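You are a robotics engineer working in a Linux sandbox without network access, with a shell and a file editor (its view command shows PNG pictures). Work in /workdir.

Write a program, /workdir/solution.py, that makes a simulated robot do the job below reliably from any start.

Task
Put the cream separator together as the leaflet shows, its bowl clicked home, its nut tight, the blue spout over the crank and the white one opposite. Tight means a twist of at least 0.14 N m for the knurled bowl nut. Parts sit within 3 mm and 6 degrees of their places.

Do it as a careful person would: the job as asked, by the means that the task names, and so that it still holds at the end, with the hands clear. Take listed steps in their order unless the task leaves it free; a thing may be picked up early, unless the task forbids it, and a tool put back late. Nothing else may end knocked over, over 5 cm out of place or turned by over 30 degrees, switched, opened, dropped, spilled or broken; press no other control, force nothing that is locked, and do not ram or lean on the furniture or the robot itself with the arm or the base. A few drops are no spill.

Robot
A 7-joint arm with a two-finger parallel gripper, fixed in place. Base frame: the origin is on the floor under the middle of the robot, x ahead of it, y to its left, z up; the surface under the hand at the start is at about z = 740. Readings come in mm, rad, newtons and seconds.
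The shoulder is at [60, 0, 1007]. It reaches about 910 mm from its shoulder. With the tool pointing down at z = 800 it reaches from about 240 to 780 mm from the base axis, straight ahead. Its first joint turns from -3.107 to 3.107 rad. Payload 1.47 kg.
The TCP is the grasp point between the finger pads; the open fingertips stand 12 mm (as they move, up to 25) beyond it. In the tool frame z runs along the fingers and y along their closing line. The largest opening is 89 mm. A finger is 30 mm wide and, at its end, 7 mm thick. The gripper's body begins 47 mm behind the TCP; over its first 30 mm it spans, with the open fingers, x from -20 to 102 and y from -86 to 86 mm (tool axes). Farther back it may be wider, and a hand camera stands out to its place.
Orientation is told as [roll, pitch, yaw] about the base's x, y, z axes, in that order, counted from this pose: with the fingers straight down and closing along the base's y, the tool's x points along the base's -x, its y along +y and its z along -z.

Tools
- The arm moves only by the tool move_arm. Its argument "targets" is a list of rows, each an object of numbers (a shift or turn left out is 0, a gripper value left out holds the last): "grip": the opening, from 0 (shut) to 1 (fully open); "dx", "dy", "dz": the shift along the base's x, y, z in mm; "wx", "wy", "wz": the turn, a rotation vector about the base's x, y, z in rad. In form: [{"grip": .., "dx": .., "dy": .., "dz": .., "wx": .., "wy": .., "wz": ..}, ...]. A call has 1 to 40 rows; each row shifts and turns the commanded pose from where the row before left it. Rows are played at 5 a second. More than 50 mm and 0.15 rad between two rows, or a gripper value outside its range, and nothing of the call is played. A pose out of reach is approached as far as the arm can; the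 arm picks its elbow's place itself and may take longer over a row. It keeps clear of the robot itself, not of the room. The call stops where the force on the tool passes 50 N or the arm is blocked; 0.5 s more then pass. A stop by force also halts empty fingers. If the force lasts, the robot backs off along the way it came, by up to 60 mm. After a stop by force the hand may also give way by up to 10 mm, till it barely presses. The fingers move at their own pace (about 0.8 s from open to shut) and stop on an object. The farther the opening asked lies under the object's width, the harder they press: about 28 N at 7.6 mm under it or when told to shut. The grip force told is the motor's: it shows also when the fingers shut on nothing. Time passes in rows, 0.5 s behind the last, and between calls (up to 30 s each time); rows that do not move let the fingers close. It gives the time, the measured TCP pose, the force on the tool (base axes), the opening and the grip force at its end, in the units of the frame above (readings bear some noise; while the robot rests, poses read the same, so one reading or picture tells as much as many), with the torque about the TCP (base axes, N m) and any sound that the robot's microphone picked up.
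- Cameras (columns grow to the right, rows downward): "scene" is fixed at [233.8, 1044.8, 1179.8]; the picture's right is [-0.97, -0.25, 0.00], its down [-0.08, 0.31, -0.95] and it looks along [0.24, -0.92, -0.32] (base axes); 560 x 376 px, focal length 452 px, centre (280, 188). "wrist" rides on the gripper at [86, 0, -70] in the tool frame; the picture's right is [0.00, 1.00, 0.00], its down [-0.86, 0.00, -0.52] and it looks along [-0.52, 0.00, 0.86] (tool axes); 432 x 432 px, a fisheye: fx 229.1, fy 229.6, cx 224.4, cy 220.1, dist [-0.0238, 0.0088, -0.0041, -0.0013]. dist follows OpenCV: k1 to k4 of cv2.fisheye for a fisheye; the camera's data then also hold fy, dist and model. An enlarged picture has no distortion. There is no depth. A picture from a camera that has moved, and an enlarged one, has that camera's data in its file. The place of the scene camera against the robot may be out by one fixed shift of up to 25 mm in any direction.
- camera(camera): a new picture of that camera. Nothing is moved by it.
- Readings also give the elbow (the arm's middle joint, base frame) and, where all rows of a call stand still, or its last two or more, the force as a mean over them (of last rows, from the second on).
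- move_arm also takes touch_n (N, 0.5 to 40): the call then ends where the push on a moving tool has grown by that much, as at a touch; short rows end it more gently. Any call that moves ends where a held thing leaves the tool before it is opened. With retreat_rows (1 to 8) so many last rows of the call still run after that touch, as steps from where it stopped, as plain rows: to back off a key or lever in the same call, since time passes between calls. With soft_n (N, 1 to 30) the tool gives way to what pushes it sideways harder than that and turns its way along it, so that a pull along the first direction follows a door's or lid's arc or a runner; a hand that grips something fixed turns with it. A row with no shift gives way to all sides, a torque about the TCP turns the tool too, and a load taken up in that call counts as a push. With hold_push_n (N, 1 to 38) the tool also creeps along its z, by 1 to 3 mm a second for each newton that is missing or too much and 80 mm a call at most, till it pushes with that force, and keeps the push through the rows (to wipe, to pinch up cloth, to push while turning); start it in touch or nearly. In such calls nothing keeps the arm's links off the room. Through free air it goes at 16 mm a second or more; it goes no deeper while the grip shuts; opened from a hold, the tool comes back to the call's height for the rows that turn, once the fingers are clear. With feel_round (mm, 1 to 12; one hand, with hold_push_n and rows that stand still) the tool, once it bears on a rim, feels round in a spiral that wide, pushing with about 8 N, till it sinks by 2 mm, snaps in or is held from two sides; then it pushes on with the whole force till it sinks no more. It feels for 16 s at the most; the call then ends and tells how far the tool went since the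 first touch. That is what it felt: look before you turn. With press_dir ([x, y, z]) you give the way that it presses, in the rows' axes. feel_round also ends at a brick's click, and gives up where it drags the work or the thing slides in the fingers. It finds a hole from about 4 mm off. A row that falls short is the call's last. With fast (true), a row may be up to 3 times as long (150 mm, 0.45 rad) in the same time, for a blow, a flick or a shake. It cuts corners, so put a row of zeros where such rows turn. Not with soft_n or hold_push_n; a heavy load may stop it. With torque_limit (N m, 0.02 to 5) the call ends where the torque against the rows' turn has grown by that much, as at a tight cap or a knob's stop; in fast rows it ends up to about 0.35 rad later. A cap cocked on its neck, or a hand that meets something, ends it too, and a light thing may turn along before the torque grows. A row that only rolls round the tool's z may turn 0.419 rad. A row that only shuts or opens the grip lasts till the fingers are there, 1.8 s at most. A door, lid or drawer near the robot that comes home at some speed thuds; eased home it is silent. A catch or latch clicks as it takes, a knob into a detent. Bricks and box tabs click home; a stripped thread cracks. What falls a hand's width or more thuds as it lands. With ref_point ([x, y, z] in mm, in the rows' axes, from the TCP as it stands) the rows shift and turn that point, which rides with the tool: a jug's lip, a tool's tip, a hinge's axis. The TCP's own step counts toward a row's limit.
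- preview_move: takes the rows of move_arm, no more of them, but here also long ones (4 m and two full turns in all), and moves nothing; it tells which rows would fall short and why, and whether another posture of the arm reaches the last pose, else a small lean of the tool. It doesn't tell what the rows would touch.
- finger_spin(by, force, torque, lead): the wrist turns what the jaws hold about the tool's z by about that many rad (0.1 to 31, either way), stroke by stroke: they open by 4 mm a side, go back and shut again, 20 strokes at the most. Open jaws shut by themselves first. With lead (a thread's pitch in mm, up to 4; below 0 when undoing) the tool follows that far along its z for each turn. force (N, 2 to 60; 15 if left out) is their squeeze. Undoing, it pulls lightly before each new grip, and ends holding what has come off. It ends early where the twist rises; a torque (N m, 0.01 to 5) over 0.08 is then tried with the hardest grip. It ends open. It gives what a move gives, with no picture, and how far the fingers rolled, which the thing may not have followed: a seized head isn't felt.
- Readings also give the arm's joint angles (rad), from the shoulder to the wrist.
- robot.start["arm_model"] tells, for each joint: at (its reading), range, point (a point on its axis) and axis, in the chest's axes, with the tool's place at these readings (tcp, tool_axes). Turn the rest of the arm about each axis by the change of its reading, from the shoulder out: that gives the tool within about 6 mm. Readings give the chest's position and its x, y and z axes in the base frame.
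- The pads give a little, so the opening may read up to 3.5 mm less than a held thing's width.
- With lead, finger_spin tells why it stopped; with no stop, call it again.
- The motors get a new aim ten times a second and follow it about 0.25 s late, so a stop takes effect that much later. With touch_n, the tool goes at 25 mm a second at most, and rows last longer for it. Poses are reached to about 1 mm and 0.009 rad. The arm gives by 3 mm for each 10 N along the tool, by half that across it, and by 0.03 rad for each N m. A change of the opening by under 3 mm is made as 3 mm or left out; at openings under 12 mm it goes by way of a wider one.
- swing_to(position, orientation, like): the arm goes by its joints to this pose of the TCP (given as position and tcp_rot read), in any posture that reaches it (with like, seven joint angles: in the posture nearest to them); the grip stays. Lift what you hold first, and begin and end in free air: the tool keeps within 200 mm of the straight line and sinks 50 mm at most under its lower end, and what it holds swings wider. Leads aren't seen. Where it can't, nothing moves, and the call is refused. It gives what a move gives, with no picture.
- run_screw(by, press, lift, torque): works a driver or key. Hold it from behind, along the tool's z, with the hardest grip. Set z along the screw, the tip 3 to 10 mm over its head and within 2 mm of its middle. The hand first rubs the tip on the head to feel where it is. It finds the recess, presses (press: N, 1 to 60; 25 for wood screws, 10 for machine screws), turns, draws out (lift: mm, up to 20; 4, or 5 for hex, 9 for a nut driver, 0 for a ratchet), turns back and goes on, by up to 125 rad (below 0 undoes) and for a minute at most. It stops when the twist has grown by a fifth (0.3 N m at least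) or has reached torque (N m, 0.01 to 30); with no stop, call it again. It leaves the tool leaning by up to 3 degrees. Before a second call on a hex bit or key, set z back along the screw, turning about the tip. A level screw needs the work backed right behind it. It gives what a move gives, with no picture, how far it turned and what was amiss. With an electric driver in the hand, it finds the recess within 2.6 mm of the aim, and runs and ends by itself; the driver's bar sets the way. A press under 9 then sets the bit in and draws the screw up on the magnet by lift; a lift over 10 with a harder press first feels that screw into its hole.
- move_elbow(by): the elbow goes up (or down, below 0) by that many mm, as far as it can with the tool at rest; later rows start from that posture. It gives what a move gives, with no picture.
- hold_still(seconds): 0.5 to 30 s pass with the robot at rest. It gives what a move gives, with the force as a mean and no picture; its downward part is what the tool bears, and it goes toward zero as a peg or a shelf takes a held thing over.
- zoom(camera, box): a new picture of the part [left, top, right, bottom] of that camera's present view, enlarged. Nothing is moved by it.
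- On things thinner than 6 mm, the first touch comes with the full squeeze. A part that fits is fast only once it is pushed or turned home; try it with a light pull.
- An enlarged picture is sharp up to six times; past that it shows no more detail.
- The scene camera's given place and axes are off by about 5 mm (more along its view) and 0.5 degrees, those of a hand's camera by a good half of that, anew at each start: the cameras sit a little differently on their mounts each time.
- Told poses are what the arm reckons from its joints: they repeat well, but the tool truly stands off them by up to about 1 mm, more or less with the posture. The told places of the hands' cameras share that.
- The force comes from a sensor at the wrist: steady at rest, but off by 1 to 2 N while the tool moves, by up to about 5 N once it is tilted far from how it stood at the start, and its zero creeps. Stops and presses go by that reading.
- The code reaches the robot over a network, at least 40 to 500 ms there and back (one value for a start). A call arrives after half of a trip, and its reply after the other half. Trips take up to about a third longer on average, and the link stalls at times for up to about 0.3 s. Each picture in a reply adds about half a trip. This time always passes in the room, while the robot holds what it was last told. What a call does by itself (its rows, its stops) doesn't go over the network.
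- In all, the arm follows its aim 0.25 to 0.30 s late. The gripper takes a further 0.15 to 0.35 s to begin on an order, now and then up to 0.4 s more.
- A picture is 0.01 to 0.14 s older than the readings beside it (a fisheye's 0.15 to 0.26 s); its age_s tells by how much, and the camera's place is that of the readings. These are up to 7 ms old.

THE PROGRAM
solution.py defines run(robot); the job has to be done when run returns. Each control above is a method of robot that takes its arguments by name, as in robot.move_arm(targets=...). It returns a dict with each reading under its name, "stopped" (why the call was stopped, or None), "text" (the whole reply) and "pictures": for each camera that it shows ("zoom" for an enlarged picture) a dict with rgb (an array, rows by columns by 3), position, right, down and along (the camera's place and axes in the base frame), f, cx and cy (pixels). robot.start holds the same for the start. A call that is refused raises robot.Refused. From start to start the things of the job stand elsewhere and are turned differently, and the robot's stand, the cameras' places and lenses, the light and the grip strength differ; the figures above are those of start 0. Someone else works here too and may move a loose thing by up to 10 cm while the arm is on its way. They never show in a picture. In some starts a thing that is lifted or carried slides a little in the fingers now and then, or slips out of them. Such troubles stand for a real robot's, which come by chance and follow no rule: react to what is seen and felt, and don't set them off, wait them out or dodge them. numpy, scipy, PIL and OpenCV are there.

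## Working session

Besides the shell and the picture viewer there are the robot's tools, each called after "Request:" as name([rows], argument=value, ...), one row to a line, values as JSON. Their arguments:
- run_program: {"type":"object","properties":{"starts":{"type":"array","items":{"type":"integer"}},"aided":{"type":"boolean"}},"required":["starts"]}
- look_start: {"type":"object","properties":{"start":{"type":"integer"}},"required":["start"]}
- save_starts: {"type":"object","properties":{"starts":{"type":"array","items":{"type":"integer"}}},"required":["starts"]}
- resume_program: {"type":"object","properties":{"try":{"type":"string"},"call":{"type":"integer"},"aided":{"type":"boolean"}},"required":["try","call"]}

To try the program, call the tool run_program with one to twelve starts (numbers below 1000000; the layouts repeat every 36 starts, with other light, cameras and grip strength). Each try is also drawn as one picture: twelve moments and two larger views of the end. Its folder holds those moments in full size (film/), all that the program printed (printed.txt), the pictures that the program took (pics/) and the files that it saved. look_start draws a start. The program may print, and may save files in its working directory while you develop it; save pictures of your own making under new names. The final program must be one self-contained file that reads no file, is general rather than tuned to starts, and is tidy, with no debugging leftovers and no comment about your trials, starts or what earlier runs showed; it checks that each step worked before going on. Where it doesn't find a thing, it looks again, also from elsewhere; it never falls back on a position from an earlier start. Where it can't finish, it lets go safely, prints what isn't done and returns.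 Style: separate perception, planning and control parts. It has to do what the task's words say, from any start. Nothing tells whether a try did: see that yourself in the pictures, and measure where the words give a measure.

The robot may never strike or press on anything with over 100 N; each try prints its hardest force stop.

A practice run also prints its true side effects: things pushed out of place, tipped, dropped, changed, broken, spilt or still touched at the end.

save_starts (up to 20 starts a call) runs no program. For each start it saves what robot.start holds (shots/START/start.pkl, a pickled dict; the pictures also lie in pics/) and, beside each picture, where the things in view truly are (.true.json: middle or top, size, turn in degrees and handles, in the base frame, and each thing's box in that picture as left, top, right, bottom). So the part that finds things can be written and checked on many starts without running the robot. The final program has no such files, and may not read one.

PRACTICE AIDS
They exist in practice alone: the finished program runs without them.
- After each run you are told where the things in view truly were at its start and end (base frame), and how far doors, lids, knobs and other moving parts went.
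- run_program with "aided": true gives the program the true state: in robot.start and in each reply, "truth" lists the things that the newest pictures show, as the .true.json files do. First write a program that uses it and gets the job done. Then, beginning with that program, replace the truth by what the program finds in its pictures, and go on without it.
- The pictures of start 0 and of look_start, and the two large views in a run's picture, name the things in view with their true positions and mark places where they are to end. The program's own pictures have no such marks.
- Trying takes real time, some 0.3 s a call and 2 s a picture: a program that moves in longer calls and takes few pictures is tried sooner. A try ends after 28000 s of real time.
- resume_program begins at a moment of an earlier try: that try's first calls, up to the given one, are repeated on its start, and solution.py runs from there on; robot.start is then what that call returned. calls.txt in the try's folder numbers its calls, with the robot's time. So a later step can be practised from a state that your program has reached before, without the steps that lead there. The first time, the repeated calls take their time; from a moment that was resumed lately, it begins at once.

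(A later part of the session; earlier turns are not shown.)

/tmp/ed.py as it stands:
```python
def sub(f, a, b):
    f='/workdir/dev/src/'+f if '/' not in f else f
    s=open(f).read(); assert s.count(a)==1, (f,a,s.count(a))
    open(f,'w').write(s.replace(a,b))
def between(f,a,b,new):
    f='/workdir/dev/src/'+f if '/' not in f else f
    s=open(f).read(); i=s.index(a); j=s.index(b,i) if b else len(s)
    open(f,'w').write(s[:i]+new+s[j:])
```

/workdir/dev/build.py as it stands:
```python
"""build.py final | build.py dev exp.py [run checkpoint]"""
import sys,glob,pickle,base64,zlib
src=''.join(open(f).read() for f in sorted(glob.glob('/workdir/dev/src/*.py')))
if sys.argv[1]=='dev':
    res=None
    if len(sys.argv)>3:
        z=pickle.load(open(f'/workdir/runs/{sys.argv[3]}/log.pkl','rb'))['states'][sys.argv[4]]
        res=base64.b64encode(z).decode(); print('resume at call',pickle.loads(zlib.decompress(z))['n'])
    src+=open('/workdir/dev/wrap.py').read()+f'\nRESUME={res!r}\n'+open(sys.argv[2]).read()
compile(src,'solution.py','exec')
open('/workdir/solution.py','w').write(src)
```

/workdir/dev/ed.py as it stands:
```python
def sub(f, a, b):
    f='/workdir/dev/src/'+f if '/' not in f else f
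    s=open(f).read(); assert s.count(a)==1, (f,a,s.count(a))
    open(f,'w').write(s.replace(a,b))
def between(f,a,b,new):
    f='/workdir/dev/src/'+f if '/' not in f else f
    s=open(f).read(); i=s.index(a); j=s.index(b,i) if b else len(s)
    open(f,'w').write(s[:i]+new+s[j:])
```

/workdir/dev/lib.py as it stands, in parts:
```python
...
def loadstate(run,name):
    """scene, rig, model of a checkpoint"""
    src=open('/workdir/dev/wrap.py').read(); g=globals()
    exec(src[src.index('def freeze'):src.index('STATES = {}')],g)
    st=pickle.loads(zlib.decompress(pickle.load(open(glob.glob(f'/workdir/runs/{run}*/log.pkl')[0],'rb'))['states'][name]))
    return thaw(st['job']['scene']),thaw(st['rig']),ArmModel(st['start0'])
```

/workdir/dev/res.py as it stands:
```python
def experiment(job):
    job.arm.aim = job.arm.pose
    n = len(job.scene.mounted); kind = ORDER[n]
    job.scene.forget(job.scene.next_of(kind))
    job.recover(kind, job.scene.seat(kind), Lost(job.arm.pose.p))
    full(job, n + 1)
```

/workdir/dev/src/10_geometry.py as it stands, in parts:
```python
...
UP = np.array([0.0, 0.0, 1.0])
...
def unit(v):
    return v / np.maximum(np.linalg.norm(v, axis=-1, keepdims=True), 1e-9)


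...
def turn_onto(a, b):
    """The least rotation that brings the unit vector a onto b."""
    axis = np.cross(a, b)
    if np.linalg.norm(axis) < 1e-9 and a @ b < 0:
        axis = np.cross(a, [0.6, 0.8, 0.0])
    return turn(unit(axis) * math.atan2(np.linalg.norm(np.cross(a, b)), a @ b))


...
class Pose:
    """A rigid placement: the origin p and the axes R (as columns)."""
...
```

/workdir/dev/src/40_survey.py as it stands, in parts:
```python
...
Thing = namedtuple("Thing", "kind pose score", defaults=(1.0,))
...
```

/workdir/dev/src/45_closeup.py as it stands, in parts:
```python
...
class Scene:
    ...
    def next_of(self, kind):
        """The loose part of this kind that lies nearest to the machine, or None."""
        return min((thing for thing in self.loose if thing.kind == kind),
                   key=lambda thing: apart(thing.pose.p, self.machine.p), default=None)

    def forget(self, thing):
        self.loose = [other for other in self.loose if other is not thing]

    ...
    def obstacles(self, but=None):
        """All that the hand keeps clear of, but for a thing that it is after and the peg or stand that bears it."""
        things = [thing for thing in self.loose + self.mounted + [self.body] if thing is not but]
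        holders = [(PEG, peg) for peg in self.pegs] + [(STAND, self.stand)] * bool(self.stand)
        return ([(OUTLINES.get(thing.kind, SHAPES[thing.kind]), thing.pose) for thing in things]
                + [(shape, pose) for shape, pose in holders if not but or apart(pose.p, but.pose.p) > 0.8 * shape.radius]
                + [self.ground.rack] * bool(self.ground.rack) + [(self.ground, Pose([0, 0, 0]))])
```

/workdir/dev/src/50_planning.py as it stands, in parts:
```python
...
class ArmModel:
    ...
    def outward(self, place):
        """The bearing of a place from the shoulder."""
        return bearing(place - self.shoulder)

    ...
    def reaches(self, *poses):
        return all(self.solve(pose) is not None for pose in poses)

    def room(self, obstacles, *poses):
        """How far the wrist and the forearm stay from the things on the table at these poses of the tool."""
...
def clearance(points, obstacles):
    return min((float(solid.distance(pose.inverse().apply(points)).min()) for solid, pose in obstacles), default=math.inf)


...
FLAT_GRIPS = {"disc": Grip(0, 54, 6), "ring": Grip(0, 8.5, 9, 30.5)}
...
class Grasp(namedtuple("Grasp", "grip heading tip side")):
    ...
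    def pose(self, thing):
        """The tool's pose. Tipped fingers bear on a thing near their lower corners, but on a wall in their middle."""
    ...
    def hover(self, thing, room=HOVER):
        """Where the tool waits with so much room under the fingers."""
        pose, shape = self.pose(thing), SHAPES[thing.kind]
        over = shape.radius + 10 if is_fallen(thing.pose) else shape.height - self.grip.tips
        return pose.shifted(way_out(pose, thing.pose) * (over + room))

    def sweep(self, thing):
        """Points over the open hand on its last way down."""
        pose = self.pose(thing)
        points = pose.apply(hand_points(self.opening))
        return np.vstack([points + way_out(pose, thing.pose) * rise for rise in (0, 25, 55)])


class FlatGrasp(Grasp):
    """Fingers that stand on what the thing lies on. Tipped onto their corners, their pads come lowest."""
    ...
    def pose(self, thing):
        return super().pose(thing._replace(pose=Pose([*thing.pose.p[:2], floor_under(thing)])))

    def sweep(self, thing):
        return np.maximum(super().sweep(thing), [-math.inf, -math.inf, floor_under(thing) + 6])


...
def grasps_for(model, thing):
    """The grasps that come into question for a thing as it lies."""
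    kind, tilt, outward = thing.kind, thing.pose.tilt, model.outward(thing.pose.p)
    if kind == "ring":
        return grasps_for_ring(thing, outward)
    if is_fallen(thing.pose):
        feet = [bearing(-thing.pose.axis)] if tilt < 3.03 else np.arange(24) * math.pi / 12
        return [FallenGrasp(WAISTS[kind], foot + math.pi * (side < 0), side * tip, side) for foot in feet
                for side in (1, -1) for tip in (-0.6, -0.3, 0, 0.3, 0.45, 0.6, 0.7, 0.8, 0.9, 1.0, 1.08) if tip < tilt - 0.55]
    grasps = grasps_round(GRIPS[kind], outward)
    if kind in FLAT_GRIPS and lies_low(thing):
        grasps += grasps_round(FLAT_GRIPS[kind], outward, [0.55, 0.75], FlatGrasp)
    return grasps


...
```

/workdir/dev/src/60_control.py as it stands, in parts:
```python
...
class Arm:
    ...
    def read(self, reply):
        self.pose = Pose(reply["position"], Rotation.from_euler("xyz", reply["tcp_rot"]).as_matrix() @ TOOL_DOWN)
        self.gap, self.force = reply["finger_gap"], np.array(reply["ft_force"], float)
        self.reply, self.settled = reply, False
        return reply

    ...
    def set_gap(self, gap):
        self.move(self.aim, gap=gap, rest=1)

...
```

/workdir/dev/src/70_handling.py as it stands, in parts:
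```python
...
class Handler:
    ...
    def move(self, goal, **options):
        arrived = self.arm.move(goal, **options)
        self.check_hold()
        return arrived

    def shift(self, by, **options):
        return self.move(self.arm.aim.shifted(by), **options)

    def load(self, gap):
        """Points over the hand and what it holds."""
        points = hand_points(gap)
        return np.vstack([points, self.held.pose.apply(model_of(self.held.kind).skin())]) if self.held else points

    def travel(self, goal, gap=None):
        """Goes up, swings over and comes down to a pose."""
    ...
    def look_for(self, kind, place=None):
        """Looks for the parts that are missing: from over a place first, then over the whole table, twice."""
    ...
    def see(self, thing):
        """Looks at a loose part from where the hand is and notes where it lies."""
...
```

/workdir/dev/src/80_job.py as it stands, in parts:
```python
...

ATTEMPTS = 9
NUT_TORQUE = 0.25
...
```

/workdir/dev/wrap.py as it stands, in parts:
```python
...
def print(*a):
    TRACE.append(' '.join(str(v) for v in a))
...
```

```bash
cd /workdir; python3 - <<'E'
import pickle,zlib
d=pickle.load(open('runs/062_start46/log.pkl','rb'))
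print({k:pickle.loads(zlib.decompress(v))['n'] for k,v in d['states'].items()})
E
sed -n '30,52p' runs/063_start46/trace.txt | cut -c1-200; sed -n '188,200p' runs/063_start46/calls.txt | cut -c1-150
```

```text
{'ready': 36, '0': 91, '1': 134, '2': 158}
 #180 picture 5
HELD disc d [ 0.08 -0.82  0.4 ] w [-0.01 -0.65 -0.01] share 0.93 world [528.9  216.09 812.94] tilt 178.9 yaw 0.1
 #181 move_ {'touch_n': 12, 'd': [0.0, 0.0, 120.0]} t342 [518.9, 213.4, 948.2] F [1.3, 1.0, -1.8] T [0.06, -0.15, -0.07] gap 54.9 27.7 
 #182 move_ {'d': [0.0, 0.0, 61.4]} t344 [518.5, 212.8, 1009.0] F [1.3, 0.9, -1.8] T [0.06, -0.15, -0.06] gap 54.9 28.0 
 #184 hold_ {'seconds': 0.5} t345 [518.7, 212.9, 1008.9] F [1.3, 1.0, -1.8] T [0.05, -0.15, -0.06] gap 54.9 27.4 mean force: [1.32, 1.04, -1.84]
 #185 move_ {'d': [-45.5, -225.8, 5.6]} t350 [474.1, -12.4, 1016.2] F [0.2, -0.9, 1.5] T [0.22, -0.09, -0.13] gap 54.9 27.9 
 #186 move_ {'d': [0.0, 0.0, -216.2]} t352 [474.1, -11.8, 798.9] F [-0.3, -0.9, 1.5] T [0.23, -0.14, -0.09] gap 54.9 27.9 
 #187 move_ {'touch_n': 3, 'd': [0.0, 0.0, -32.0]} t354 [473.6, -12.8, 773.8] F [-0.1, -0.9, 1.8] T [0.23, -0.12, -0.11] gap 54.9 27.6 stopped in row 11: TOUCH
 #188 move_ {'d': [0.0, 0.0, -4.0]} t355 [475.5, -11.6, 773.2] F [-0.2, -0.2, 7.8] T [0.17, -0.01, -0.13] gap 54.9 27.9 
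 #189 move_ {'d': [8.2, 7.4, -4.0]} t357 [483.1, -4.8, 766.7] F [0.0, -0.7, 4.4] T [0.2, -0.07, -0.13] gap 54.3 27.3 
 #190 move_ {'d': [0.0, 0.0, 2.7]} t358 [482.1, -5.3, 768.6] F [-0.1, -1.2, 1.4] T [0.25, -0.11, -0.14] gap 54.3 27.3 
 #191 move_ {'d': [0.0, 0.0, 0.0], 'g': 62.4} t360 [482.7, -4.8, 768.6] F [-0.1, -1.0, 1.6] T [0.23, -0.12, -0.11] gap 62.4 0.0 mean force: [-0.07, -1.1, 1.5]
 #192 move_ {'d': [0.1, -0.1, 61.3]} t361 [482.2, -4.8, 830.1] F [0.1, -1.1, 1.4] T [0.23, -0.09, -0.13] gap 62.4 0.1 
! LOST disc [460.32 -24.11 766.18] ['set_on', 'lower_onto', 'target_on'] call 192
 #193 move_ {'d': [0.0, 0.0, 176.3]} t363 [482.7, -5.1, 1005.7] F [-0.1, -1.0, 1.3] T [0.22, -0.11, -0.11] gap 62.4 0.0 
 #194 swing {} t365 [465.2, -65.4, 1059.3] F [0.0, 0.3, -0.2] T [-0.03, 0.02, -0.02] gap 62.4 0.1 
 #195 move_ {'d': [0.0, 0.0, 0.0], 'g': 88.8} t367 [465.3, -65.3, 1059.5] F [0.1, 0.3, -0.3] T [-0.03, 0.02, -0.02] gap 88.4 0.1 mean force: [0.07, 0.24, -0.21]
 #196 picture 6
 #197 swing {} t368 [470.4, 16.7, 1059.5] F [0.2, -0.4, -0.1] T [0.05, 0.03, -0.01] gap 88.4 0.1 
 #198 picture 7
SURVEY {'disc': 1} -> disc [476 -12   0] t0 0.37
GRASP disc FlatGrasp heading -0.03 (out -0.03) tip 0.55 side 0
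 #199 swing {} t372 [475.8, -11.9, 999.3] F [0.4, 1.0, -0.8] T [-0.09, -0.02, -0.09] gap 88.4 0.1 
188 327.3 s move_arm
189 329.9 s move_arm
190 330.3 s zoom
191 332.8 s move_arm
192 334.4 s move_arm
193 335.3 s move_arm
194 335.7 s zoom
195 341.8 s move_arm
196 343.7 s move_arm
197 344.9 s hold_still
198 349.6 s move_arm
199 351.5 s move_arm
200 354.3 s move_arm
```

```bash
cd /workdir; sed -n '200,212p' runs/063_start46/calls.txt | cut -c1-150
cat > dev/e_flat.py <<'E'
def experiment(job):
    arm, hand, scene = job.arm, job.hand, job.scene
    arm.aim = arm.pose
    scene.forget(scene.next_of('disc'))
    hand.look_for('disc', arm.pose.p)
    disc = min((t for t in scene.loose if t.kind == 'disc'), key=lambda t: t.pose.p[2])
    sets = [(0.75, 6, 49), (0.55, 9, 49), (0.75, 9, 49), (0.55, 6, 0), (0.75, 6, 46), (0.95, 6, 49), (0.4, 9, 49), (0.75, 3, 49)]
    for rep in range(3):
      for tip, press, gap in sets:
        try:
            hand.tried = []
            g = [FlatGrasp(FLAT_GRIPS['disc'], job.model.outward(disc.pose.p) + h, tip, 0) for h in [(0.0, -0.6, 0.5)[rep]]]
            hand.grasp = g[0]
            if not job.model.reaches(g[0].pose(disc), g[0].hover(disc)): print('! unreachable', tip); continue
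            if rep == 0 and tip == sets[0][0] and gap == 49 and press == 6: hand.travel(hand.grasp.hover(disc), hand.grasp.opening)
            else: arm.move(hand.grasp.hover(disc, 30), gap=hand.grasp.opening, rest=1)
            disc, _ = hand.see(disc)
            hand.move(hand.grasp.hover(disc, 12)); hand.move(hand.grasp.pose(disc), step=5, touch_n=4)
            arm.shift(-UP * 6, step=2, touch_n=2); arm.shift(-UP * press, step=2); f = arm.force[2]
            arm.set_gap(gap); g1 = (arm.gap, arm.reply['grasp_force'], arm.force[2], arm.reply['stopped'])
            arm.shift(UP * press, step=3); g2 = arm.gap
            arm.shift(UP * 8, step=3); arm.move(arm.aim, rest=3)
            ok = arm.gap > 51
            print('! PINCH', tip, press, gap, 'F', f, g1, g2, arm.gap, 'OK' if ok else 'lost')
            arm.shift(-UP * 12, step=2, touch_n=2)
            arm.set_gap(62); arm.shift(UP * 40)
        except Lost:
            print('! lost it'); arm.shift(UP * 60); hand.look_for('disc', arm.pose.p)
            disc = min((t for t in scene.loose if t.kind == 'disc'), key=lambda t: t.pose.p[2]); hand.travel(hand.grasp.hover(disc), 60)
E
python3 dev/build.py dev dev/e_flat.py 062_start46 2
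```

```text
200 354.3 s move_arm
201 355.3 s move_arm
202 357.2 s move_arm
203 358.3 s move_arm
204 359.7 s move_arm
205 360.8 s move_arm
206 363.4 s move_arm
207 365.2 s swing_to
208 366.7 s move_arm
209 367.1 s zoom
210 368.4 s swing_to
211 368.8 s zoom
212 372.5 s swing_to
resume at call 158
```

Request:
resume_program(try="063_start46", call=205)

```text
start 46: the program ran to its end; ended at 798 s after 320 calls; force stops 0; side effects: none; picture: runs/064_start46/film.png
truly, at the start (base frame, mm): bowl ring middle [474.0, 202.0, 753.0], turned -108.0 degrees; disc carrier middle [531.0, -7.0, 762.0], turned -93.0 degrees; separator disc middle [607.0, 428.0, 771.0], turned -90.0 degrees; separator disc middle [607.0, 358.0, 771.0], turned -90.0 degrees; separator disc middle [608.0, 288.0, 771.0], turned -90.0 degrees; separator disc middle [608.0, 218.0, 771.0], turned -90.0 degrees; separator disc middle [691.0, 428.0, 771.0], turned -90.0 degrees; separator disc middle [691.0, 358.0, 771.0], turned -90.0 degrees; separator disc middle [692.0, 288.0, 771.0], turned -90.0 degrees; top disc middle [692.0, 218.0, 777.0], turned -90.0 degrees; bowl hood middle [473.0, 427.0, 768.0], turned 162.0 degrees; skim milk spout middle [605.0, -268.0, 764.0], turned 5.0 degrees; cream spout middle [536.0, -463.0, 756.0], turned -178.0 degrees; float chamber middle [776.0, -110.0, 763.0], turned -75.0 degrees; milk float middle [820.0, 128.0, 750.0], turned -3.0 degrees; milk tank middle [760.0, -526.0, 784.0], turned 100.0 degrees
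truly, at the end (base frame, mm): bowl ring middle [630.0, -51.0, 874.0], turned 178.0 degrees; disc carrier middle [630.0, -50.0, 899.0], turned -126.0 degrees; separator disc middle [607.0, 428.0, 771.0], turned -90.0 degrees; separator disc middle [607.0, 358.0, 771.0], turned -90.0 degrees; separator disc middle [608.0, 288.0, 771.0], turned -90.0 degrees; separator disc middle [485.0, -27.0, 746.0], turned -51.0 degrees; separator disc middle [691.0, 428.0, 771.0], turned -90.0 degrees; separator disc middle [691.0, 358.0, 771.0], turned -90.0 degrees; separator disc middle [692.0, 288.0, 771.0], turned -90.0 degrees; top disc middle [692.0, 218.0, 777.0], turned -90.0 degrees; bowl hood middle [473.0, 427.0, 768.0], turned 162.0 degrees; skim milk spout middle [605.0, -268.0, 764.0], turned 5.0 degrees; cream spout middle [536.0, -463.0, 756.0], turned -178.0 degrees; float chamber middle [776.0, -110.0, 763.0], turned -75.0 degrees; milk float middle [820.0, 128.0, 750.0], turned -3.0 degrees; milk tank middle [760.0, -526.0, 784.0], turned 100.0 degrees
! PINCH 0.75 6 49 F 7.4 (54.1, 16.0, np.float64(14.2), None) 54.1 54.1 OK
! PINCH 0.55 9 49 F 20.0 (53.6, 18.1, np.float64(20.6), None) 53.6 48.9 lost
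! PINCH 0.75 9 49 F 19.4 (53.3, 16.3, np.float64(22.4), None) 53.3 53.3 OK
! PINCH 0.55 6 0 F 12.8 (53.3, 24.8, np.float64(15.1), None) 49.7 45.5 lost
! PINCH 0.75 6 46 F 14.9 (53.3, 27.2, np.float64(14.9), None) 53.3 53.3 OK
! PINCH 0.95 6 49 F 12.0 (53.3, 18.1, np.float64(15.0), None) 53.3 53.3 OK
! PINCH 0.4 9 49 F 8.2 (53.3, 18.2, np.float64(20.1), None) 53.3 53.3 OK
! PINCH 0.75 3 49 F 6.4 (53.3, 18.6, np.float64(8.3), None) 53.3 53.3 OK
! PINCH 0.75 6 49 F 13.9 (53.6, 17.4, np.float64(17.0), None) 53.6 53.6 OK
! PINCH 0.55 9 49 F 23.9 (53.6, 17.8, np.float64(27.2), None) 53.6 49.7 lost
! PINCH 0.75 9 49 F 16.8 (53.6, 15.7, np.float64(24.6), None) 53.6 53.6 OK
! PINCH 0.55 6 0 F 18.8 (53.6, 27.9, np.float64(19.3), None) 51.2 46.3 lost
! PINCH 0.75 6 46 F 13.9 (53.3, 25.4, np.float64(19.2), None) 53.3 53.3 OK
! PINCH 0.95 6 49 F 13.7 (53.3, 18.4, np.float64(17.1), None) 53.3 53.3 OK
! PINCH 0.4 9 49 F 17.5 (53.3, 18.0, np.float64(25.2), None) 53.3 53.3 OK
! PINCH 0.75 3 49 F 7.3 (53.3, 18.1, np.float64(11.6), None) 53.3 53.3 OK
! PINCH 0.75 6 49 F 12.8 (53.3, 18.2, np.float64(14.9), None) 53.3 53.3 OK
! PINCH 0.55 9 49 F 12.4 (53.3, 16.2, np.float64(23.8), None) 53.3 53.3 OK
! PINCH 0.75 9 49 F 19.7 (53.3, 16.1, np.float64(22.0), None) 53.3 53.3 OK
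! PINCH 0.55 6 0 F 14.0 (53.3, 26.0, np.float64(17.7), None) 53.3 53.3 OK
! PINCH 0.75 6 46 F 12.4 (53.3, 26.3, np.float64(15.6), None) 53.3 53.3 OK
! PINCH 0.95 6 49 F 12.6 (53.3, 17.3, np.float64(16.0), None) 53.3 53.3 OK
! PINCH 0.4 9 49 F 22.4 (53.3, 15.3, np.float64(24.7), None) 52.8 53.3 OK
! PINCH 0.75 3 49 F 6.2 (53.3, 16.3, np.float64(8.1), None) 53.3 53.3 OK
```

```bash
cd /workdir; python3 - <<'E'
exec(open('/workdir/dev/ed.py').read())
sub('50_planning.py','outward, [0.55, 0.75], FlatGrasp)','outward, [0.75, 0.9], FlatGrasp)')
sub('80_job.py','ATTEMPTS = 9','ATTEMPTS = 12')
E
grep -n "^!" runs/062_start45/trace.txt | tail -12 | cut -c1-200; sed -n '398,404p' runs/062_start45/calls.txt; python3 dev/build.py dev dev/res.py 062_start45 10
```

```text
57:! INJECTED base [364.7, 95.4, 922.6]
59:! LOST base [364.7  95.4 922.6] ['set_on', 'lower_onto', 'bring_over', 'travel', 'check_hold'] call 49
147:! SLID ring d [ 0.22 -1.03 -2.07] w [ 3.5  -0.89  0.33] share 0.92 world [347.94 326.26 812.69] tilt 13.3 yaw 0.8
217:! INJECTED disc [489.4, 336.6, 939.1]
219:! LOST disc [489.4 336.6 939.1] ['set_on', 'lower_onto', 'bring_over', 'travel', 'check_hold'] call 169
533:! INJECTED hood [366.5, 421.3, 1011.3]
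535:! LOST hood [ 366.5  421.3 1011.3] ['set_on', 'lower_onto', 'bring_over', 'travel', 'check_hold'] call 401
548:! LOST hood [425.26 405.7  778.65] ['set_on', 'pick_up', 'hover_over', 'see'] call 410
620:! LOST hood [404.01 441.59 797.92] ['set_on', 'pick_up', 'hover_over', 'see'] call 476
722:! FAILED hood <run_path>.Trouble: the hood is not to be seen where the hand can get at it call 533
398 640.9 s zoom
399 643.7 s move_arm
400 645.1 s move_arm
401 647.4 s move_arm
402 649.2 s swing_to
403 651.3 s move_arm
404 651.8 s zoom
resume at call 387
```

Request:
resume_program(try="062_start45", call=401)

```text
start 45: the program ran to its end; ended at 757 s after 57 calls; force stops 0; side effects: none; picture: runs/065_start45/film.png
truly, at the start (base frame, mm): bowl ring middle [363.0, 318.0, 753.0], turned -115.0 degrees; disc carrier middle [706.0, 464.0, 762.0], turned 91.0 degrees; separator disc middle [534.0, 541.0, 771.0], turned -102.0 degrees; separator disc middle [519.0, 473.0, 771.0], turned -102.0 degrees; separator disc middle [505.0, 404.0, 771.0], turned -102.0 degrees; separator disc middle [490.0, 336.0, 771.0], turned -102.0 degrees; separator disc middle [616.0, 524.0, 771.0], turned -102.0 degrees; separator disc middle [601.0, 456.0, 771.0], turned -102.0 degrees; separator disc middle [587.0, 387.0, 771.0], turned -102.0 degrees; top disc middle [572.0, 319.0, 777.0], turned -102.0 degrees; bowl hood middle [335.0, 484.0, 768.0], turned -93.0 degrees; skim milk spout middle [419.0, -110.0, 764.0], turned -77.0 degrees; cream spout middle [433.0, -393.0, 756.0], turned 56.0 degrees; float chamber middle [595.0, -125.0, 763.0], turned -21.0 degrees; milk float middle [724.0, 367.0, 750.0], turned -171.0 degrees; milk tank middle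 [689.0, -372.0, 784.0], turned -94.0 degrees
truly, at the end (base frame, mm): bowl ring middle [530.0, 99.0, 874.0], turned -169.0 degrees; disc carrier middle [530.0, 100.0, 899.0], turned 67.0 degrees; top disc middle [530.0, 100.0, 913.0], turned -136.0 degrees; bowl hood middle [530.0, 100.0, 904.0], turned -24.0 degrees; skim milk spout middle [419.0, -110.0, 764.0], turned -77.0 degrees; cream spout middle [433.0, -393.0, 756.0], turned 56.0 degrees; float chamber middle [595.0, -125.0, 763.0], turned -21.0 degrees; milk float middle [724.0, 367.0, 750.0], turned -171.0 degrees; milk tank middle [689.0, -372.0, 784.0], turned -94.0 degrees; tap plug middle [558.0, 250.0, 804.0], turned -102.0 degrees; bowl bottom middle [530.0, 100.0, 904.0], turned 143.0 degrees; knurled bowl nut middle [403.0, 672.0, 747.0], turned -133.0 degrees; separator crank middle [530.0, 8.0, 774.0], turned to 0.0 degrees (shut 0.0, open 360.0); ring holder middle [362.0, 320.0, 747.0], turned -117.0 degrees; disc holder middle [546.0, 396.0, 760.0], turned -102.0 degrees; leaflet middle [868.0, -25.0, 873.0], turned -90.0 degrees
truly, parts that move: separator crank turns from 0 (shut) to 360 (open) degrees: 0 at the start, 0 to 0 on the way, 0 at the end
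! LOST hood [ 366.5  421.4 1011.1] [] call 387
! LOST hood [682.55  30.64 752.78] ['set_on', 'lower_onto', 'target_on'] call 413
! done
```

```bash
cd /workdir; grep -n "^!" runs/062_start49/trace.txt | tail -8 | cut -c1-200; sed -n '672,680p' runs/062_start49/calls.txt; python3 dev/build.py dev dev/res.py 062_start49 17
```

```text
949:! OFF plug [-3.19  3.2  12.78] tilt 13.3 yaw 0.9 share 0.24
1008:! LOST plug [582.84  15.57 746.98] ['set_on', 'pick_up', 'hover_over', 'go_over'] call 758
1011:! OFF plug [ 0.1  -0.34 -0.49] tilt 1.0 yaw 0.0 share 0.00
1017:! OFF plug [-7.82  7.25 -0.74] tilt 12.3 yaw 0.6 share 0.23
1076:! LOST plug [595.82   1.17 741.22] ['set_on', 'pick_up', 'hover_over', 'go_over'] call 820
1079:! OFF plug [ 0.16  0.05 -0.74] tilt 0.5 yaw -0.0 share 0.00
1085:! OFF plug [-0.05 -0.14 -0.19] tilt 0.4 yaw 0.0 share 0.00
1185:! FAILED plug <run_path>.Trouble: the plug is not to be seen where the hand can get at it call 882
672 1191.1 s zoom
673 1193.9 s move_arm
674 1195.1 s move_arm
675 1196.5 s move_arm
676 1198.0 s move_arm
677 1199.2 s move_arm
678 1199.5 s zoom
679 1202.2 s swing_to
680 1204.2 s move_arm
resume at call 661
```

Request:
resume_program(try="062_start49", call=676)

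```text
start 49: the program ran to its end; ended at 1474 s after 138 calls; force stops 0; side effects: none; picture: runs/066_start49/film.png
truly, at the start (base frame, mm): bowl ring middle [324.0, 192.0, 753.0], turned -102.0 degrees; disc carrier middle [565.0, -123.0, 768.0], turned -144.0 degrees; separator disc middle [438.0, 381.0, 771.0], turned -78.0 degrees; separator disc middle [452.0, 313.0, 771.0], turned -78.0 degrees; separator disc middle [466.0, 244.0, 771.0], turned -78.0 degrees; separator disc middle [480.0, 175.0, 771.0], turned -78.0 degrees; separator disc middle [521.0, 398.0, 771.0], turned -78.0 degrees; separator disc middle [535.0, 329.0, 771.0], turned -78.0 degrees; separator disc middle [549.0, 261.0, 771.0], turned -78.0 degrees; top disc middle [563.0, 192.0, 777.0], turned -78.0 degrees; bowl hood middle [316.0, 344.0, 768.0], turned 127.0 degrees; skim milk spout middle [378.0, -230.0, 764.0], turned -41.0 degrees; cream spout middle [390.0, -482.0, 756.0], turned -8.0 degrees; float chamber middle [614.0, -326.0, 763.0], turned -102.0 degrees; milk float middle [745.0, 197.0, 750.0], turned 113.0 degrees; milk tank middle [624.0, -535.0, 784.0], turned -52.0 degrees
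truly, at the end (base frame, mm): skim milk spout middle [482.0, -15.0, 892.0], turned -90.0 degrees; cream spout middle [480.0, -84.0, 922.0], turned -89.0 degrees; float chamber middle [480.0, -51.0, 955.0], turned -78.0 degrees; milk tank middle [480.0, -50.0, 1015.0], turned -57.0 degrees; tap plug middle [548.0, 26.0, 749.0], turned -103.0 degrees
! LOST plug [ 494.5   37.8 1205. ] [] call 661
! OFF plug [-7.45  7.66  2.18] tilt 11.4 yaw 0.6 share 0.36
! OFF plug [-0.53  0.22 -0.15] tilt 0.4 yaw 0.0 share 0.00
! LOST plug [496.82  42.91 741.39] ['set_on', 'pick_up', 'hover_over', 'go_over'] call 672
! OFF plug [-4.79 -5.92 -2.77] tilt 15.0 yaw -0.6 share 0.38
! OFF plug [-0.   -0.15 -0.27] tilt 0.1 yaw 0.0 share 0.00
! LOST plug [497.45  40.98 741.63] ['set_on', 'pick_up', 'hover_over', 'go_over'] call 737
! OFF plug [ 0.08 -0.21 -0.36] tilt 0.8 yaw 0.0 share 0.00
! OFF plug [ 0.58 -0.28  0.8 ] tilt 0.7 yaw 0.0 share 0.00
! FAILED plug <run_path>.Trouble: the plug is not to be seen where the hand can get at it call 799
```

```bash
cd /workdir; grep -E "SURVEY|GRASP" runs/066_start49/trace.txt | cut -c1-200; cat dev/t_astray2.py | head -40; cat dev/lib.py
```

```text
SURVEY {'plug': 1} -> plug [497  43   1] t83 0.33
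GRASP plug None
SURVEY {'plug': 1} -> plug [494  33   4] t85 0.20
SURVEY {'plug': 1} -> plug [497  41   3] t85 0.19
SURVEY {'plug': 1} -> plug [497  41   2] t84 0.19
GRASP plug None
SURVEY {'plug': 1} -> 
SURVEY {'plug': 1} -> 
"""redo all astray surveys of some runs; prints the best candidates"""
exec(open('/workdir/dev/lib.py').read())
import sys,re
_choose=choose; LAST=[]
def choose(c,w,k,least):
    LAST[:]=[t for t in c if not any(overlap(t,o) for o in k)]; return _choose(c,w,k,least)
for arg in sys.argv[1:]:
    run,_,base=arg.partition('@'); rig,pics=loadrun(run); ck=None; cur=[]; kind=None; seenk=Counter()
    if base: brun,ck=base.split(':'); 
    src=brun if base else run
    for l in open(glob.glob(f'/workdir/runs/{run}*/trace.txt')[0]):
        if l.startswith('== checkpoint'): ck=l.split()[2]; src=run
        m=re.search(r'picture (\d+)$',l.strip())
        if m: cur.append(int(m[1]))
        elif l.startswith('! LOST'): kind=l[7:l.index('[')].strip(); cur=[]
        elif l[:4] in('SEE ','HELD','ON ','! OF','! SL','GRAS'): cur=[]
        elif l.startswith('SURVEY') and ck and kind and kind in l:
            seenk[kind]+=1
            if seenk[kind]>4: continue
            scene,_,_=loadstate(src,ck); scene.forget(scene.next_of(kind))
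            if kind=='ring': scene.stand=None
            t0=time.time(); f=survey([pics[i] for i in cur],scene.ground,Counter([kind]),scene.loose+[scene.body]+scene.mounted,[],True)
            top=[]
            for t in sorted(LAST,key=lambda t:-t.score):
                if all(apart(middle_of(t),middle_of(o))>25 for o in top) and len(top)<3: top.append(t)
            print(run,len(cur),'pics %.0fs'%(time.time()-t0),'WAS',l[l.rindex(kind+' ['):].strip()[:45] if kind+' [' in l else '-','NOW','; '.join('%s t%.0f %.2f'%((t.pose.p-[0,0,740]).astype(int),t.pose.tilt*57.3,t.score) for t in top),flush=True)
import glob,pickle,json,time
for _f in sorted(glob.glob('/workdir/dev/src/[0-8]*.py')): exec(compile(open(_f).read(),_f,'exec'))
from PIL import Image
np.set_printoptions(precision=2,suppress=True,linewidth=200)
def tile(ims,out='/tmp/m.png',cols=4,sc=1):
    ims=[cv2.resize(i,None,fx=sc,fy=sc,interpolation=cv2.INTER_AREA) for i in ims] if sc!=1 else ims
    H=max(i.shape[0] for i in ims);W=max(i.shape[1] for i in ims)
    M=np.zeros((H*((len(ims)+cols-1)//cols),W*cols,3),np.uint8)
    for k,i in enumerate(ims): M[k//cols*H:k//cols*H+i.shape[0],k%cols*W:k%cols*W+i.shape[1]]=i
    Image.fromarray(M).save(out)
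def draw(pic,items,text=''):
    im=pic.rgb.copy()
    for k,(shape,pose) in enumerate(items):
        P,T=edge_model(shape,pose,pic,2.5)
        for (u,v) in pic.project(P[pic.shows(P)]): cv2.circle(im,(int(u*16),int(v*16)),12,[(0,255,0),(255,0,255),(0,255,255)][k%3],-1,cv2.LINE_AA,4)
    cv2.putText(im,text,(4,16),cv2.FONT_HERSHEY_SIMPLEX,0.5,(255,255,0),1,cv2.LINE_AA)
    return im
def loadlog(run,tag=None):
    log=pickle.load(open(f'/workdir/runs/{run}/log.pkl','rb')); rig=Rig()
    pics=[Picture(l['pic'],rig,Pose(l['p'],l['R']),l['gap']) for l in log]
    for p,l in zip(pics,log): p.place(); p.tag=l['tag']
    return rig,pics
def truth(s):
    T={}
    for f in glob.glob(f'/workdir/shots/{s%36}/pics/*.true.json'):
        for t in json.load(open(f))['things']: T[(t['name'],tuple(t['centre']))]=t
    nm={'bowl ring':'ring','disc carrier':'carrier','separator disc':'disc','bowl hood':'hood','skim milk spout':'white spout','cream spout':'blue spout','float chamber':'chamber','milk float':'float','milk tank':'tank'}
    out=[]
    for t in T.values():
        c=np.array(t['centre']); n=nm.get(t['name'],t['name'])
        if 'spout' in n: c=c+34.5*level(math.radians(t['yaw']))*(1 if n[0]=='w' else -1)
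        out.append((n,c,t))
    return out

def loadrun(run,prior=None):
    D=pickle.load(open(glob.glob(f'/workdir/runs/{run}*/log.pkl')[0],'rb')); rig=Rig(); pics=[]
    for l in D['log']:
        R=l['told'][1]
        d=dict(rgb=cv2.imdecode(l['jpg'],1),f=l['f'],cx=l['centre'][0]+.5,cy=l['centre'][1]+.5,position=l['told'][0],right=R[:,0],down=R[:,1],along=R[:,2])
        p=Picture(d,rig,Pose(*l['tool']),l['gap']); p.tag=l['tag']; p.n=l['n']; p.items=l.get('items',[]); pics.append(p)
    r=D['rig'][2]; rig.seat=Pose(*r['seat'][1:]); rig.woods=[v[1] for v in r['woods'][1]]; rig.offset=r['offset'][1]
    for p in pics: p.place()
    return rig,pics
import zlib
def loadstate(run,name):
    """scene, rig, model of a checkpoint"""
    src=open('/workdir/dev/wrap.py').read(); g=globals()
    exec(src[src.index('def freeze'):src.index('STATES = {}')],g)
    st=pickle.loads(zlib.decompress(pickle.load(open(glob.glob(f'/workdir/runs/{run}*/log.pkl')[0],'rb'))['states'][name]))
    return thaw(st['job']['scene']),thaw(st['rig']),ArmModel(st['start0'])
```

View /workdir/runs/066_start49/film.png

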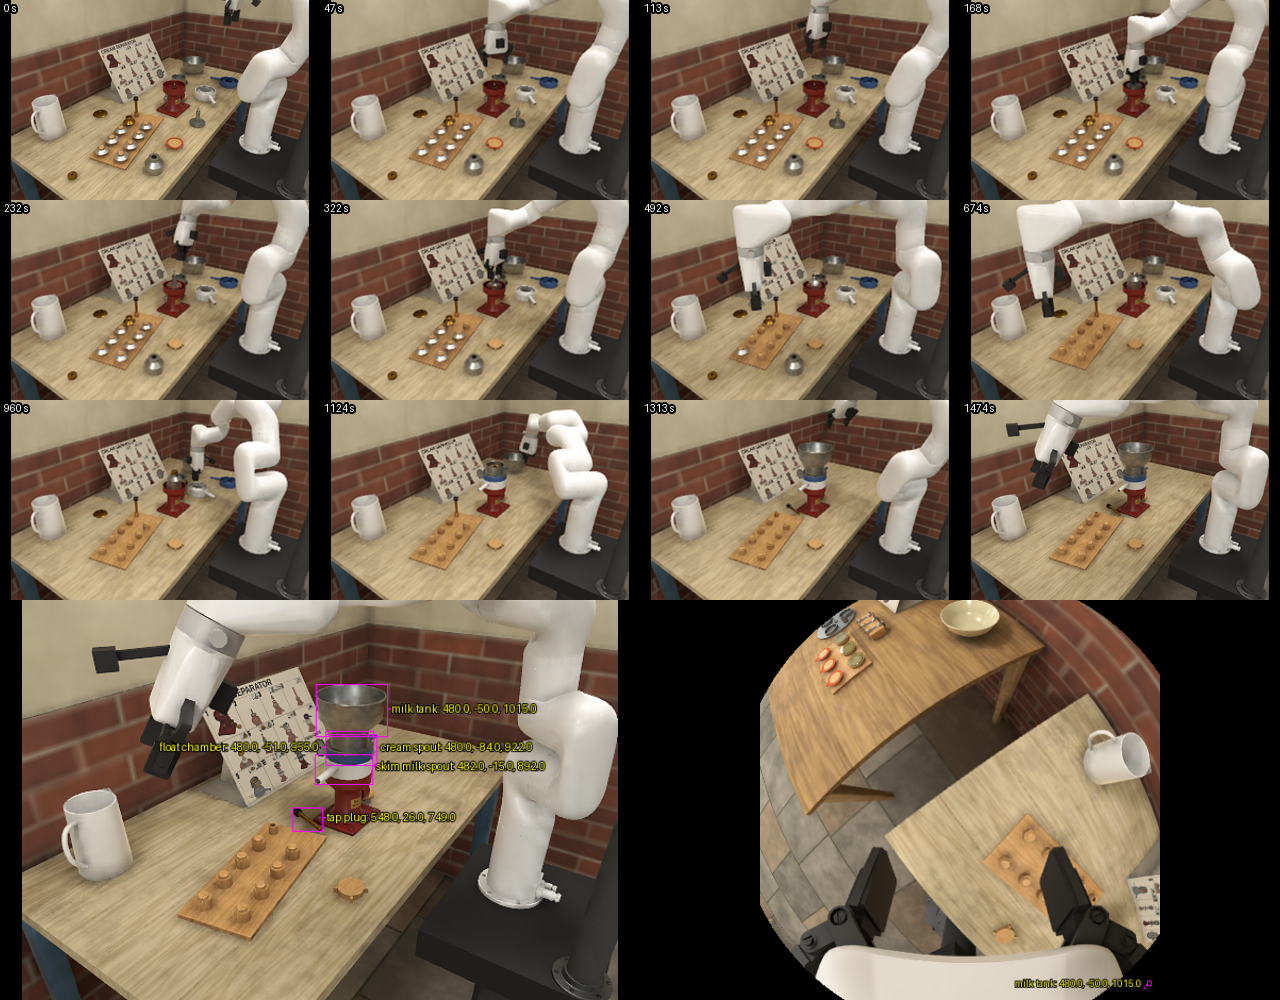

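```bash
cd /workdir; python3 - <<'E'
import glob,re
for f in sorted(glob.glob('runs/0[4-6]*/trace.txt')):
    L=open(f).read().split('\n')
    for i,l in enumerate(L):
        if l.startswith('! LOST') and ('check_hold' in l) and not any('INJECTED' in m for m in L[max(0,i-4):i]):
            prev=[m for m in L[max(0,i-3):i] if m.startswith(' #')]
            print(f.split('/')[1], l[7:150], '|', prev[-1][:90] if prev else '')
E
ls runs | grep -E "^0(40|41|42|44|45|46|47|48|52|53|54|55|56|57|58)" | tr '\n' ' '
```

```text
040_start6 carrier [492.9  35.3 826.4] ['set_on', 'pick_up', 'shift', 'move', 'check_hold'] call 136 |  #136 move_ {'d': [0.0, 0.0, 35.0]} t244 [492.9, 35.3, 826.4] F [0.0, 0.0, 0.5] T [-0.08, 
041_start8 base [355.9 176.2 960.9] ['set_on', 'lower_onto', 'bring_over', 'travel', 'move', 'check_hold'] call 48 |  #48 move_ {'d': [0.0, 0.0, 115.5]} t99 [355.9, 176.2, 960.9] F [-0.3, -0.2, -0.1] T [0.02
041_start8 blue spout [ 323.6 -367.5 1030.9] ['set_on', 'lower_onto', 'bring_over', 'travel', 'move', 'check_hold'] call 482 |  #482 move_ {'d': [0.0, 0.0, 183.9]} t926 [323.6, -367.5, 1030.9] F [-0.1, -0.1, -0.8] T [
041_start9 nut [ 396.   524.8 1012.1] ['set_on', 'lower_onto', 'bring_over', 'travel', 'move', 'check_hold'] call 436 |  #436 move_ {'d': [-7.5, -146.5, 113.1]} t752 [396.0, 524.8, 1012.1] F [-0.1, -0.6, 0.2] T
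050_start9 disc [547.3 413.4 782.3] ['set_on', 'pick_up', 'shift', 'move', 'check_hold'] call 252 |  #252 move_ {'touch_n': 15, 'd': [0.0, 0.0, 25.0]} t472 [547.3, 413.4, 782.3] F [-0.3, -0.
050_start9 disc [548.2 414.6 786.7] ['set_on', 'pick_up', 'shift', 'move', 'check_hold'] call 272 |  #272 move_ {'touch_n': 15, 'd': [0.0, 0.0, 25.0]} t513 [548.2, 414.6, 786.7] F [0.0, -0.4
050_start9 disc [548.9 413.8 788.7] ['set_on', 'pick_up', 'shift', 'move', 'check_hold'] call 292 |  #292 move_ {'touch_n': 15, 'd': [0.0, 0.0, 25.0]} t554 [548.9, 413.8, 788.7] F [0.1, -0.8
050_start9 disc [548.9 414.2 787. ] ['set_on', 'pick_up', 'shift', 'move', 'check_hold'] call 333 |  #333 move_ {'touch_n': 15, 'd': [0.0, 0.0, 25.0]} t635 [548.9, 414.2, 787.0] F [-0.1, -0.
050_start9 disc [549.2 412.7 787.9] ['set_on', 'pick_up', 'shift', 'move', 'check_hold'] call 353 |  #353 move_ {'touch_n': 15, 'd': [0.0, 0.0, 25.0]} t670 [549.2, 412.7, 787.9] F [0.0, -0.4
052_start0 ring [384.1 224.  851.6] ['set_on', 'lay_ring', 'bring_over', 'travel', 'check_hold'] call 98 |  #98 move_ {'d': [0.0, 0.0, 177.3]} t209 [384.1, 224.0, 851.6] F [-0.5, -0.3, -0.1] T [0.0
058_start19 carrier [ 590.    12.7 1025.2] ['set_on', 'lower_onto', 'bring_over', 'travel', 'check_hold'] call 132 |  #132 swing {} t215 [590.0, 12.7, 1025.2] F [-0.1, -1.1, 0.2] T [0.09, -0.04, -0.02] gap 0
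062_start49 white spout [ 457.3 -264.8  862.7] ['set_on', 'pick_up', 'shift', 'move', 'check_hold'] call 487 |  #487 move_ {'d': [0.0, 0.0, 35.0]} t903 [457.3, -264.8, 862.7] F [-0.2, -0.8, 0.1] T [0.1
062_start49 white spout [ 461.2 -297.4 1040.8] ['set_on', 'lower_onto', 'bring_over', 'travel', 'check_hold'] call 505 |  #505 move_ {'d': [0.0, 0.0, 182.0]} t936 [461.2, -297.4, 1040.8] F [-0.4, -0.4, 0.8] T [0
063_start46 disc [475.4 -11.9 781.1] ['set_on', 'pick_up', 'shift', 'move', 'check_hold'] call 210 |  #210 move_ {'touch_n': 15, 'd': [0.0, 0.0, 25.0]} t387 [475.4, -11.9, 781.1] F [0.1, 1.1,
063_start46 disc [421.9 -92.9 783.3] ['set_on', 'pick_up', 'shift', 'move', 'check_hold'] call 242 |  #242 move_ {'touch_n': 15, 'd': [0.0, 0.0, 25.0]} t435 [421.9, -92.9, 783.3] F [0.0, 1.6,
040_start4 040_start5 040_start6 041_start1 041_start5 041_start7 041_start8 041_start9 042_start7 044_start7 045_start0 045_start2 045_start3 046_start7 047_start7 048_start7 052_start0 052_start10 052_start11 052_start2 052_start3 052_start9 053_start3 054_start0 055_start0 056_start0 056_start12 056_start13 056_start14 056_start15 056_start16 057_start16 058_start17 058_start18 058_start19 058_start37 058_start38 058_start39 058_start40 058_start41 058_start42 058_start43 
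```

```bash
cd /workdir; cat > /tmp/tp.py <<'E'
exec(open('/workdir/dev/lib.py').read())
scene,rig,model=loadstate('062_start49','17')
scene.forget(scene.next_of('plug'))
foot=np.array([497,43,744.]); ax=unit(np.array([101,-34,6.]))
thing=Thing('plug',Pose(foot,turn_onto(UP,ax)))
obs=scene.obstacles()
for g in grasps_for(model,thing):
    pts=g.sweep(thing); poses=g.pose(thing),g.hover(thing)
    rooms=[(round(clearance(pts,[o]),0),i) for i,o in enumerate(obs)]
    print('side',g.side,'tip %.2f'%g.tip,'zmin %.1f'%(pts[:,2].min()-740),'room',sorted(rooms)[:2],'reach',model.reaches(*poses),'arm %.0f'%model.room(obs,*poses))
print([t.kind for t in scene.loose+scene.mounted+[scene.body]],len(obs))
E
python3 /tmp/tp.py
```

```text
side 1 tip -0.60 zmin 2.6 room [(-4.0, 18), (-3.0, 13)] reach True arm -43
side 1 tip -0.30 zmin 3.7 room [(-4.0, 13), (-1.0, 15)] reach True arm -44
side 1 tip 0.00 zmin 5.3 room [(-4.0, 13), (2.0, 17)] reach True arm -41
side 1 tip 0.30 zmin 3.7 room [(5.0, 30), (12.0, 13)] reach True arm -38
side 1 tip 0.45 zmin 3.1 room [(-5.0, 30), (18.0, 18)] reach True arm -26
side 1 tip 0.60 zmin 2.6 room [(-9.0, 30), (20.0, 18)] reach True arm -21
side 1 tip 0.70 zmin 2.4 room [(-10.0, 30), (22.0, 18)] reach True arm -26
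side 1 tip 0.80 zmin 2.2 room [(-10.0, 30), (24.0, 18)] reach False arm 305
side 1 tip 0.90 zmin 2.1 room [(-9.0, 30), (26.0, 18)] reach False arm 305
side -1 tip 0.60 zmin 2.6 room [(-4.0, 13), (-4.0, 18)] reach True arm -43
side -1 tip 0.30 zmin 3.7 room [(-4.0, 13), (-1.0, 15)] reach True arm -44
side -1 tip 0.00 zmin 5.3 room [(2.0, 17), (7.0, 13)] reach True arm -41
side -1 tip -0.30 zmin 3.7 room [(5.0, 30), (16.0, 18)] reach True arm -38
side -1 tip -0.45 zmin 3.1 room [(-5.0, 30), (18.0, 18)] reach True arm -26
side -1 tip -0.60 zmin 2.6 room [(-9.0, 30), (20.0, 18)] reach True arm -21
side -1 tip -0.70 zmin 2.4 room [(-10.0, 30), (22.0, 18)] reach True arm -26
side -1 tip -0.80 zmin -4.6 room [(-10.0, 30), (24.0, 18)] reach False arm 305
side -1 tip -0.90 zmin -17.3 room [(-9.0, 30), (26.0, 18)] reach False arm 305
['base', 'ring', 'carrier', 'disc', 'disc', 'disc', 'disc', 'disc', 'disc', 'disc', 'top disc', 'hood', 'nut', 'white spout', 'blue spout', 'chamber', 'float', 'tank', 'body'] 31
```

```bash
cd /workdir; cat dev/t_plan2.py; python3 - <<'E'
exec(open('/workdir/dev/lib.py').read())
import os
seen={}
for d in sorted(glob.glob('/workdir/runs/0[56]*_start*')):
    r=os.path.basename(d); s=int(r.split('start')[1])%36
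    try:
        sc,_,m=loadstate(r,'ready')
    except Exception as e: continue
    seen[s]=(r,sc,m)
for s in sorted(seen):
    r,sc,m=seen[s]
    print(s,r,'M',sc.machine.p[:2].astype(int),' '.join('%s%s'%(t.kind[:5],(t.pose.p-sc.machine.p)[:2].astype(int)) for k in ('float','chamber','tank','plug','nut') for t in sc.loose if t.kind==k))
E
```

```text
exec(open('/workdir/dev/lib.py').read())
import sys
def plan_all(scene,model,kinds=None,quiet=False):
    aim=view_pose(model,OVERVIEW[2]); o=[]
    for kind in ORDER[len(scene.mounted):]:
        th=scene.next_of(kind); seat=scene.seat(kind)
        if th is None: o.append(kind+' MISSING'); scene.mounted.append(Thing(kind,seat)); continue
        if kinds is None or kind in kinds:
            obs=scene.obstacles(but=th); out=model.outward(th.pose.p); t0=time.time()
            if kind=='ring': g=plan_grasp(model,th,grasps_round(RING_SPAN,out,[0]),obs)
            else: g=plan_grasp(model,th,grasps_for(model,th),obs,(),lambda g,held:mounted_pose(model,held,seat))
            if g is None: o.append('%s NO GRASP %s'%(kind,np.round(th.pose.p[:2])))
            else:
                pose=g.pose(th); room=clearance(g.sweep(th),obs); ar=model.room(obs,pose)
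                r1=plan_route(model,aim,g.hover(th),hand_points(g.opening),scene.top()+35,scene.obstacles())
                scene.forget(th); held=th._replace(pose=pose.inverse()@th.pose); tgt=mounted_pose(model,held,seat) or seat
                load=np.vstack([hand_points(g.grip.width),held.pose.apply(model_of(kind).skin())])
                goal=Pose([*tgt.p[:2],scene.top()+15],tgt.R)@held.pose.inverse()
                lift=model.reaches(pose.shifted(UP*60))
                r2=plan_route(model,pose.shifted(UP*60),goal,load,scene.top()+35,scene.obstacles())
                def rr(a,r,b,load):
                    if not r: return -99
                    ps=[a,r[0],r[1]],[r[2],r[3],b]; W=[p.shifted(s*(q.p-p.p)) for pp in ps for p,q in zip(pp,pp[1:]) for s in np.linspace(0,1,8)]
                    return model.room(obs,*W)
                a1,a2=rr(aim,r1,g.hover(th),None),rr(pose.shifted(UP*60),r2,goal,None)
                at=tgt@held.pose.inverse(); room2=clearance(at.apply(hand_points(g.grip.width+0.7*g.grip.spare)),scene.obstacles())
                if g.tip or room<6 or not r1 or not r2 or not lift or room2<0 or min(ar,a1,a2)<25: o.append('%s r%.0f h%.1f tip%.2f hand %.0f/%.0f arm %.0f/%.0f/%.0f %.0fs%s'%(kind,apart(th.pose.p,model.shoulder),wrap(g.heading-out),g.tip,room,room2,ar,a1,a2,time.time()-t0,'' if r1 and r2 and lift else ' ROUTE %s %s %s'%(bool(r1),bool(r2),lift)))
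                aim=goal
        scene.forget(th); scene.mounted.append(Thing(kind,seat))
    return o
if __name__=='__main__':
  for run in sys.argv[1:]:
    scene,rig,model=loadstate(run,'ready')
    print(run,'; '.join(plan_all(scene,model)),flush=True)
0 056_start0 M [530   0] float[-152   11] chamb[ 133 -138] tank[ 184 -444] plug[ 31 166] nut[260 299]
1 058_start37 M [529 -50] float[241 258] chamb[   2 -235] tank[  96 -470] plug[ 57 155] nut[161 355]
2 058_start38 M [579   0] float[134  37] chamb[  79 -196] tank[ 109 -407] plug[ 72 143] nut[ 25 522]
3 058_start39 M [ 629 -100] float[167  88] chamb[ 121 -161] tank[  21 -391] plug[ 57 164] nut[147 278]
4 058_start40 M [579 -50] float[185 175] chamb[119   5] tank[ 172 -466] plug[ 53 144] nut[ 33 571]
5 058_start41 M [529  49] float[321 248] chamb[146 -45] tank[ 129 -477] plug[120 206] nut[-109  505]
6 058_start42 M [579 -50] float[138  -1] chamb[ 103 -211] tank[  82 -444] plug[ 34 149] nut[158 365]
7 058_start43 M [529  99] float[159 143] chamb[ -42 -275] tank[ 260 -435] plug[ 57 164] nut[-190  362]
8 062_start44 M [530  49] float[197 238] chamb[  99 -213] tank[  23 -453] plug[ 46 130] nut[-187  419]
9 062_start45 M [529 100] float[193 266] chamb[  64 -225] tank[ 158 -471] plug[ 28 150] nut[-127  571]
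10 062_start46 M [629 -49] float[189 177] chamb[146 -60] tank[ 130 -476] plug[ 62 198] nut[-131  155]
11 062_start47 M [ 630 -100] float[139  25] chamb[  30 -183] tank[  47 -376] plug[ 48 160] nut[ 16 587]
12 062_start48 M [579 -50] float[152  64] chamb[ 139 -128] tank[ 204 -438] plug[ 51 171] nut[-36 544]
13 062_start49 M [479 -50] float[265 246] chamb[ 134 -276] tank[ 144 -485] plug[ 97 173] nut[ 42 585]
14 056_start14 M [580  49] float[144  15] chamb[ 132 -206] tank[ 117 -425] plug[ 44 157] nut[-155  170]
15 056_start15 M [629 -50] float[192 304] chamb[ 130 -121] tank[ 159 -423] plug[ 79 126] nut[-205  405]
16 056_start16 M [580  49] float[168 -15] chamb[ 136 -223] tank[ 128 -483] plug[ 32 141] nut[-126  431]
17 058_start17 M [580 -49] float[165 182] chamb[  84 -154] tank[ 127 -471] plug[ 56 165] nut[-142  334]
18 058_start18 M [479 -50] float[201 110] chamb[  53 -189] tank[  93 -404] plug[ 51 166] nut[191 291]
19 058_start19 M [580   0] float[147  41] chamb[ 128 -115] tank[ 111 -377] plug[ 56 165] nut[ 77 531]
```

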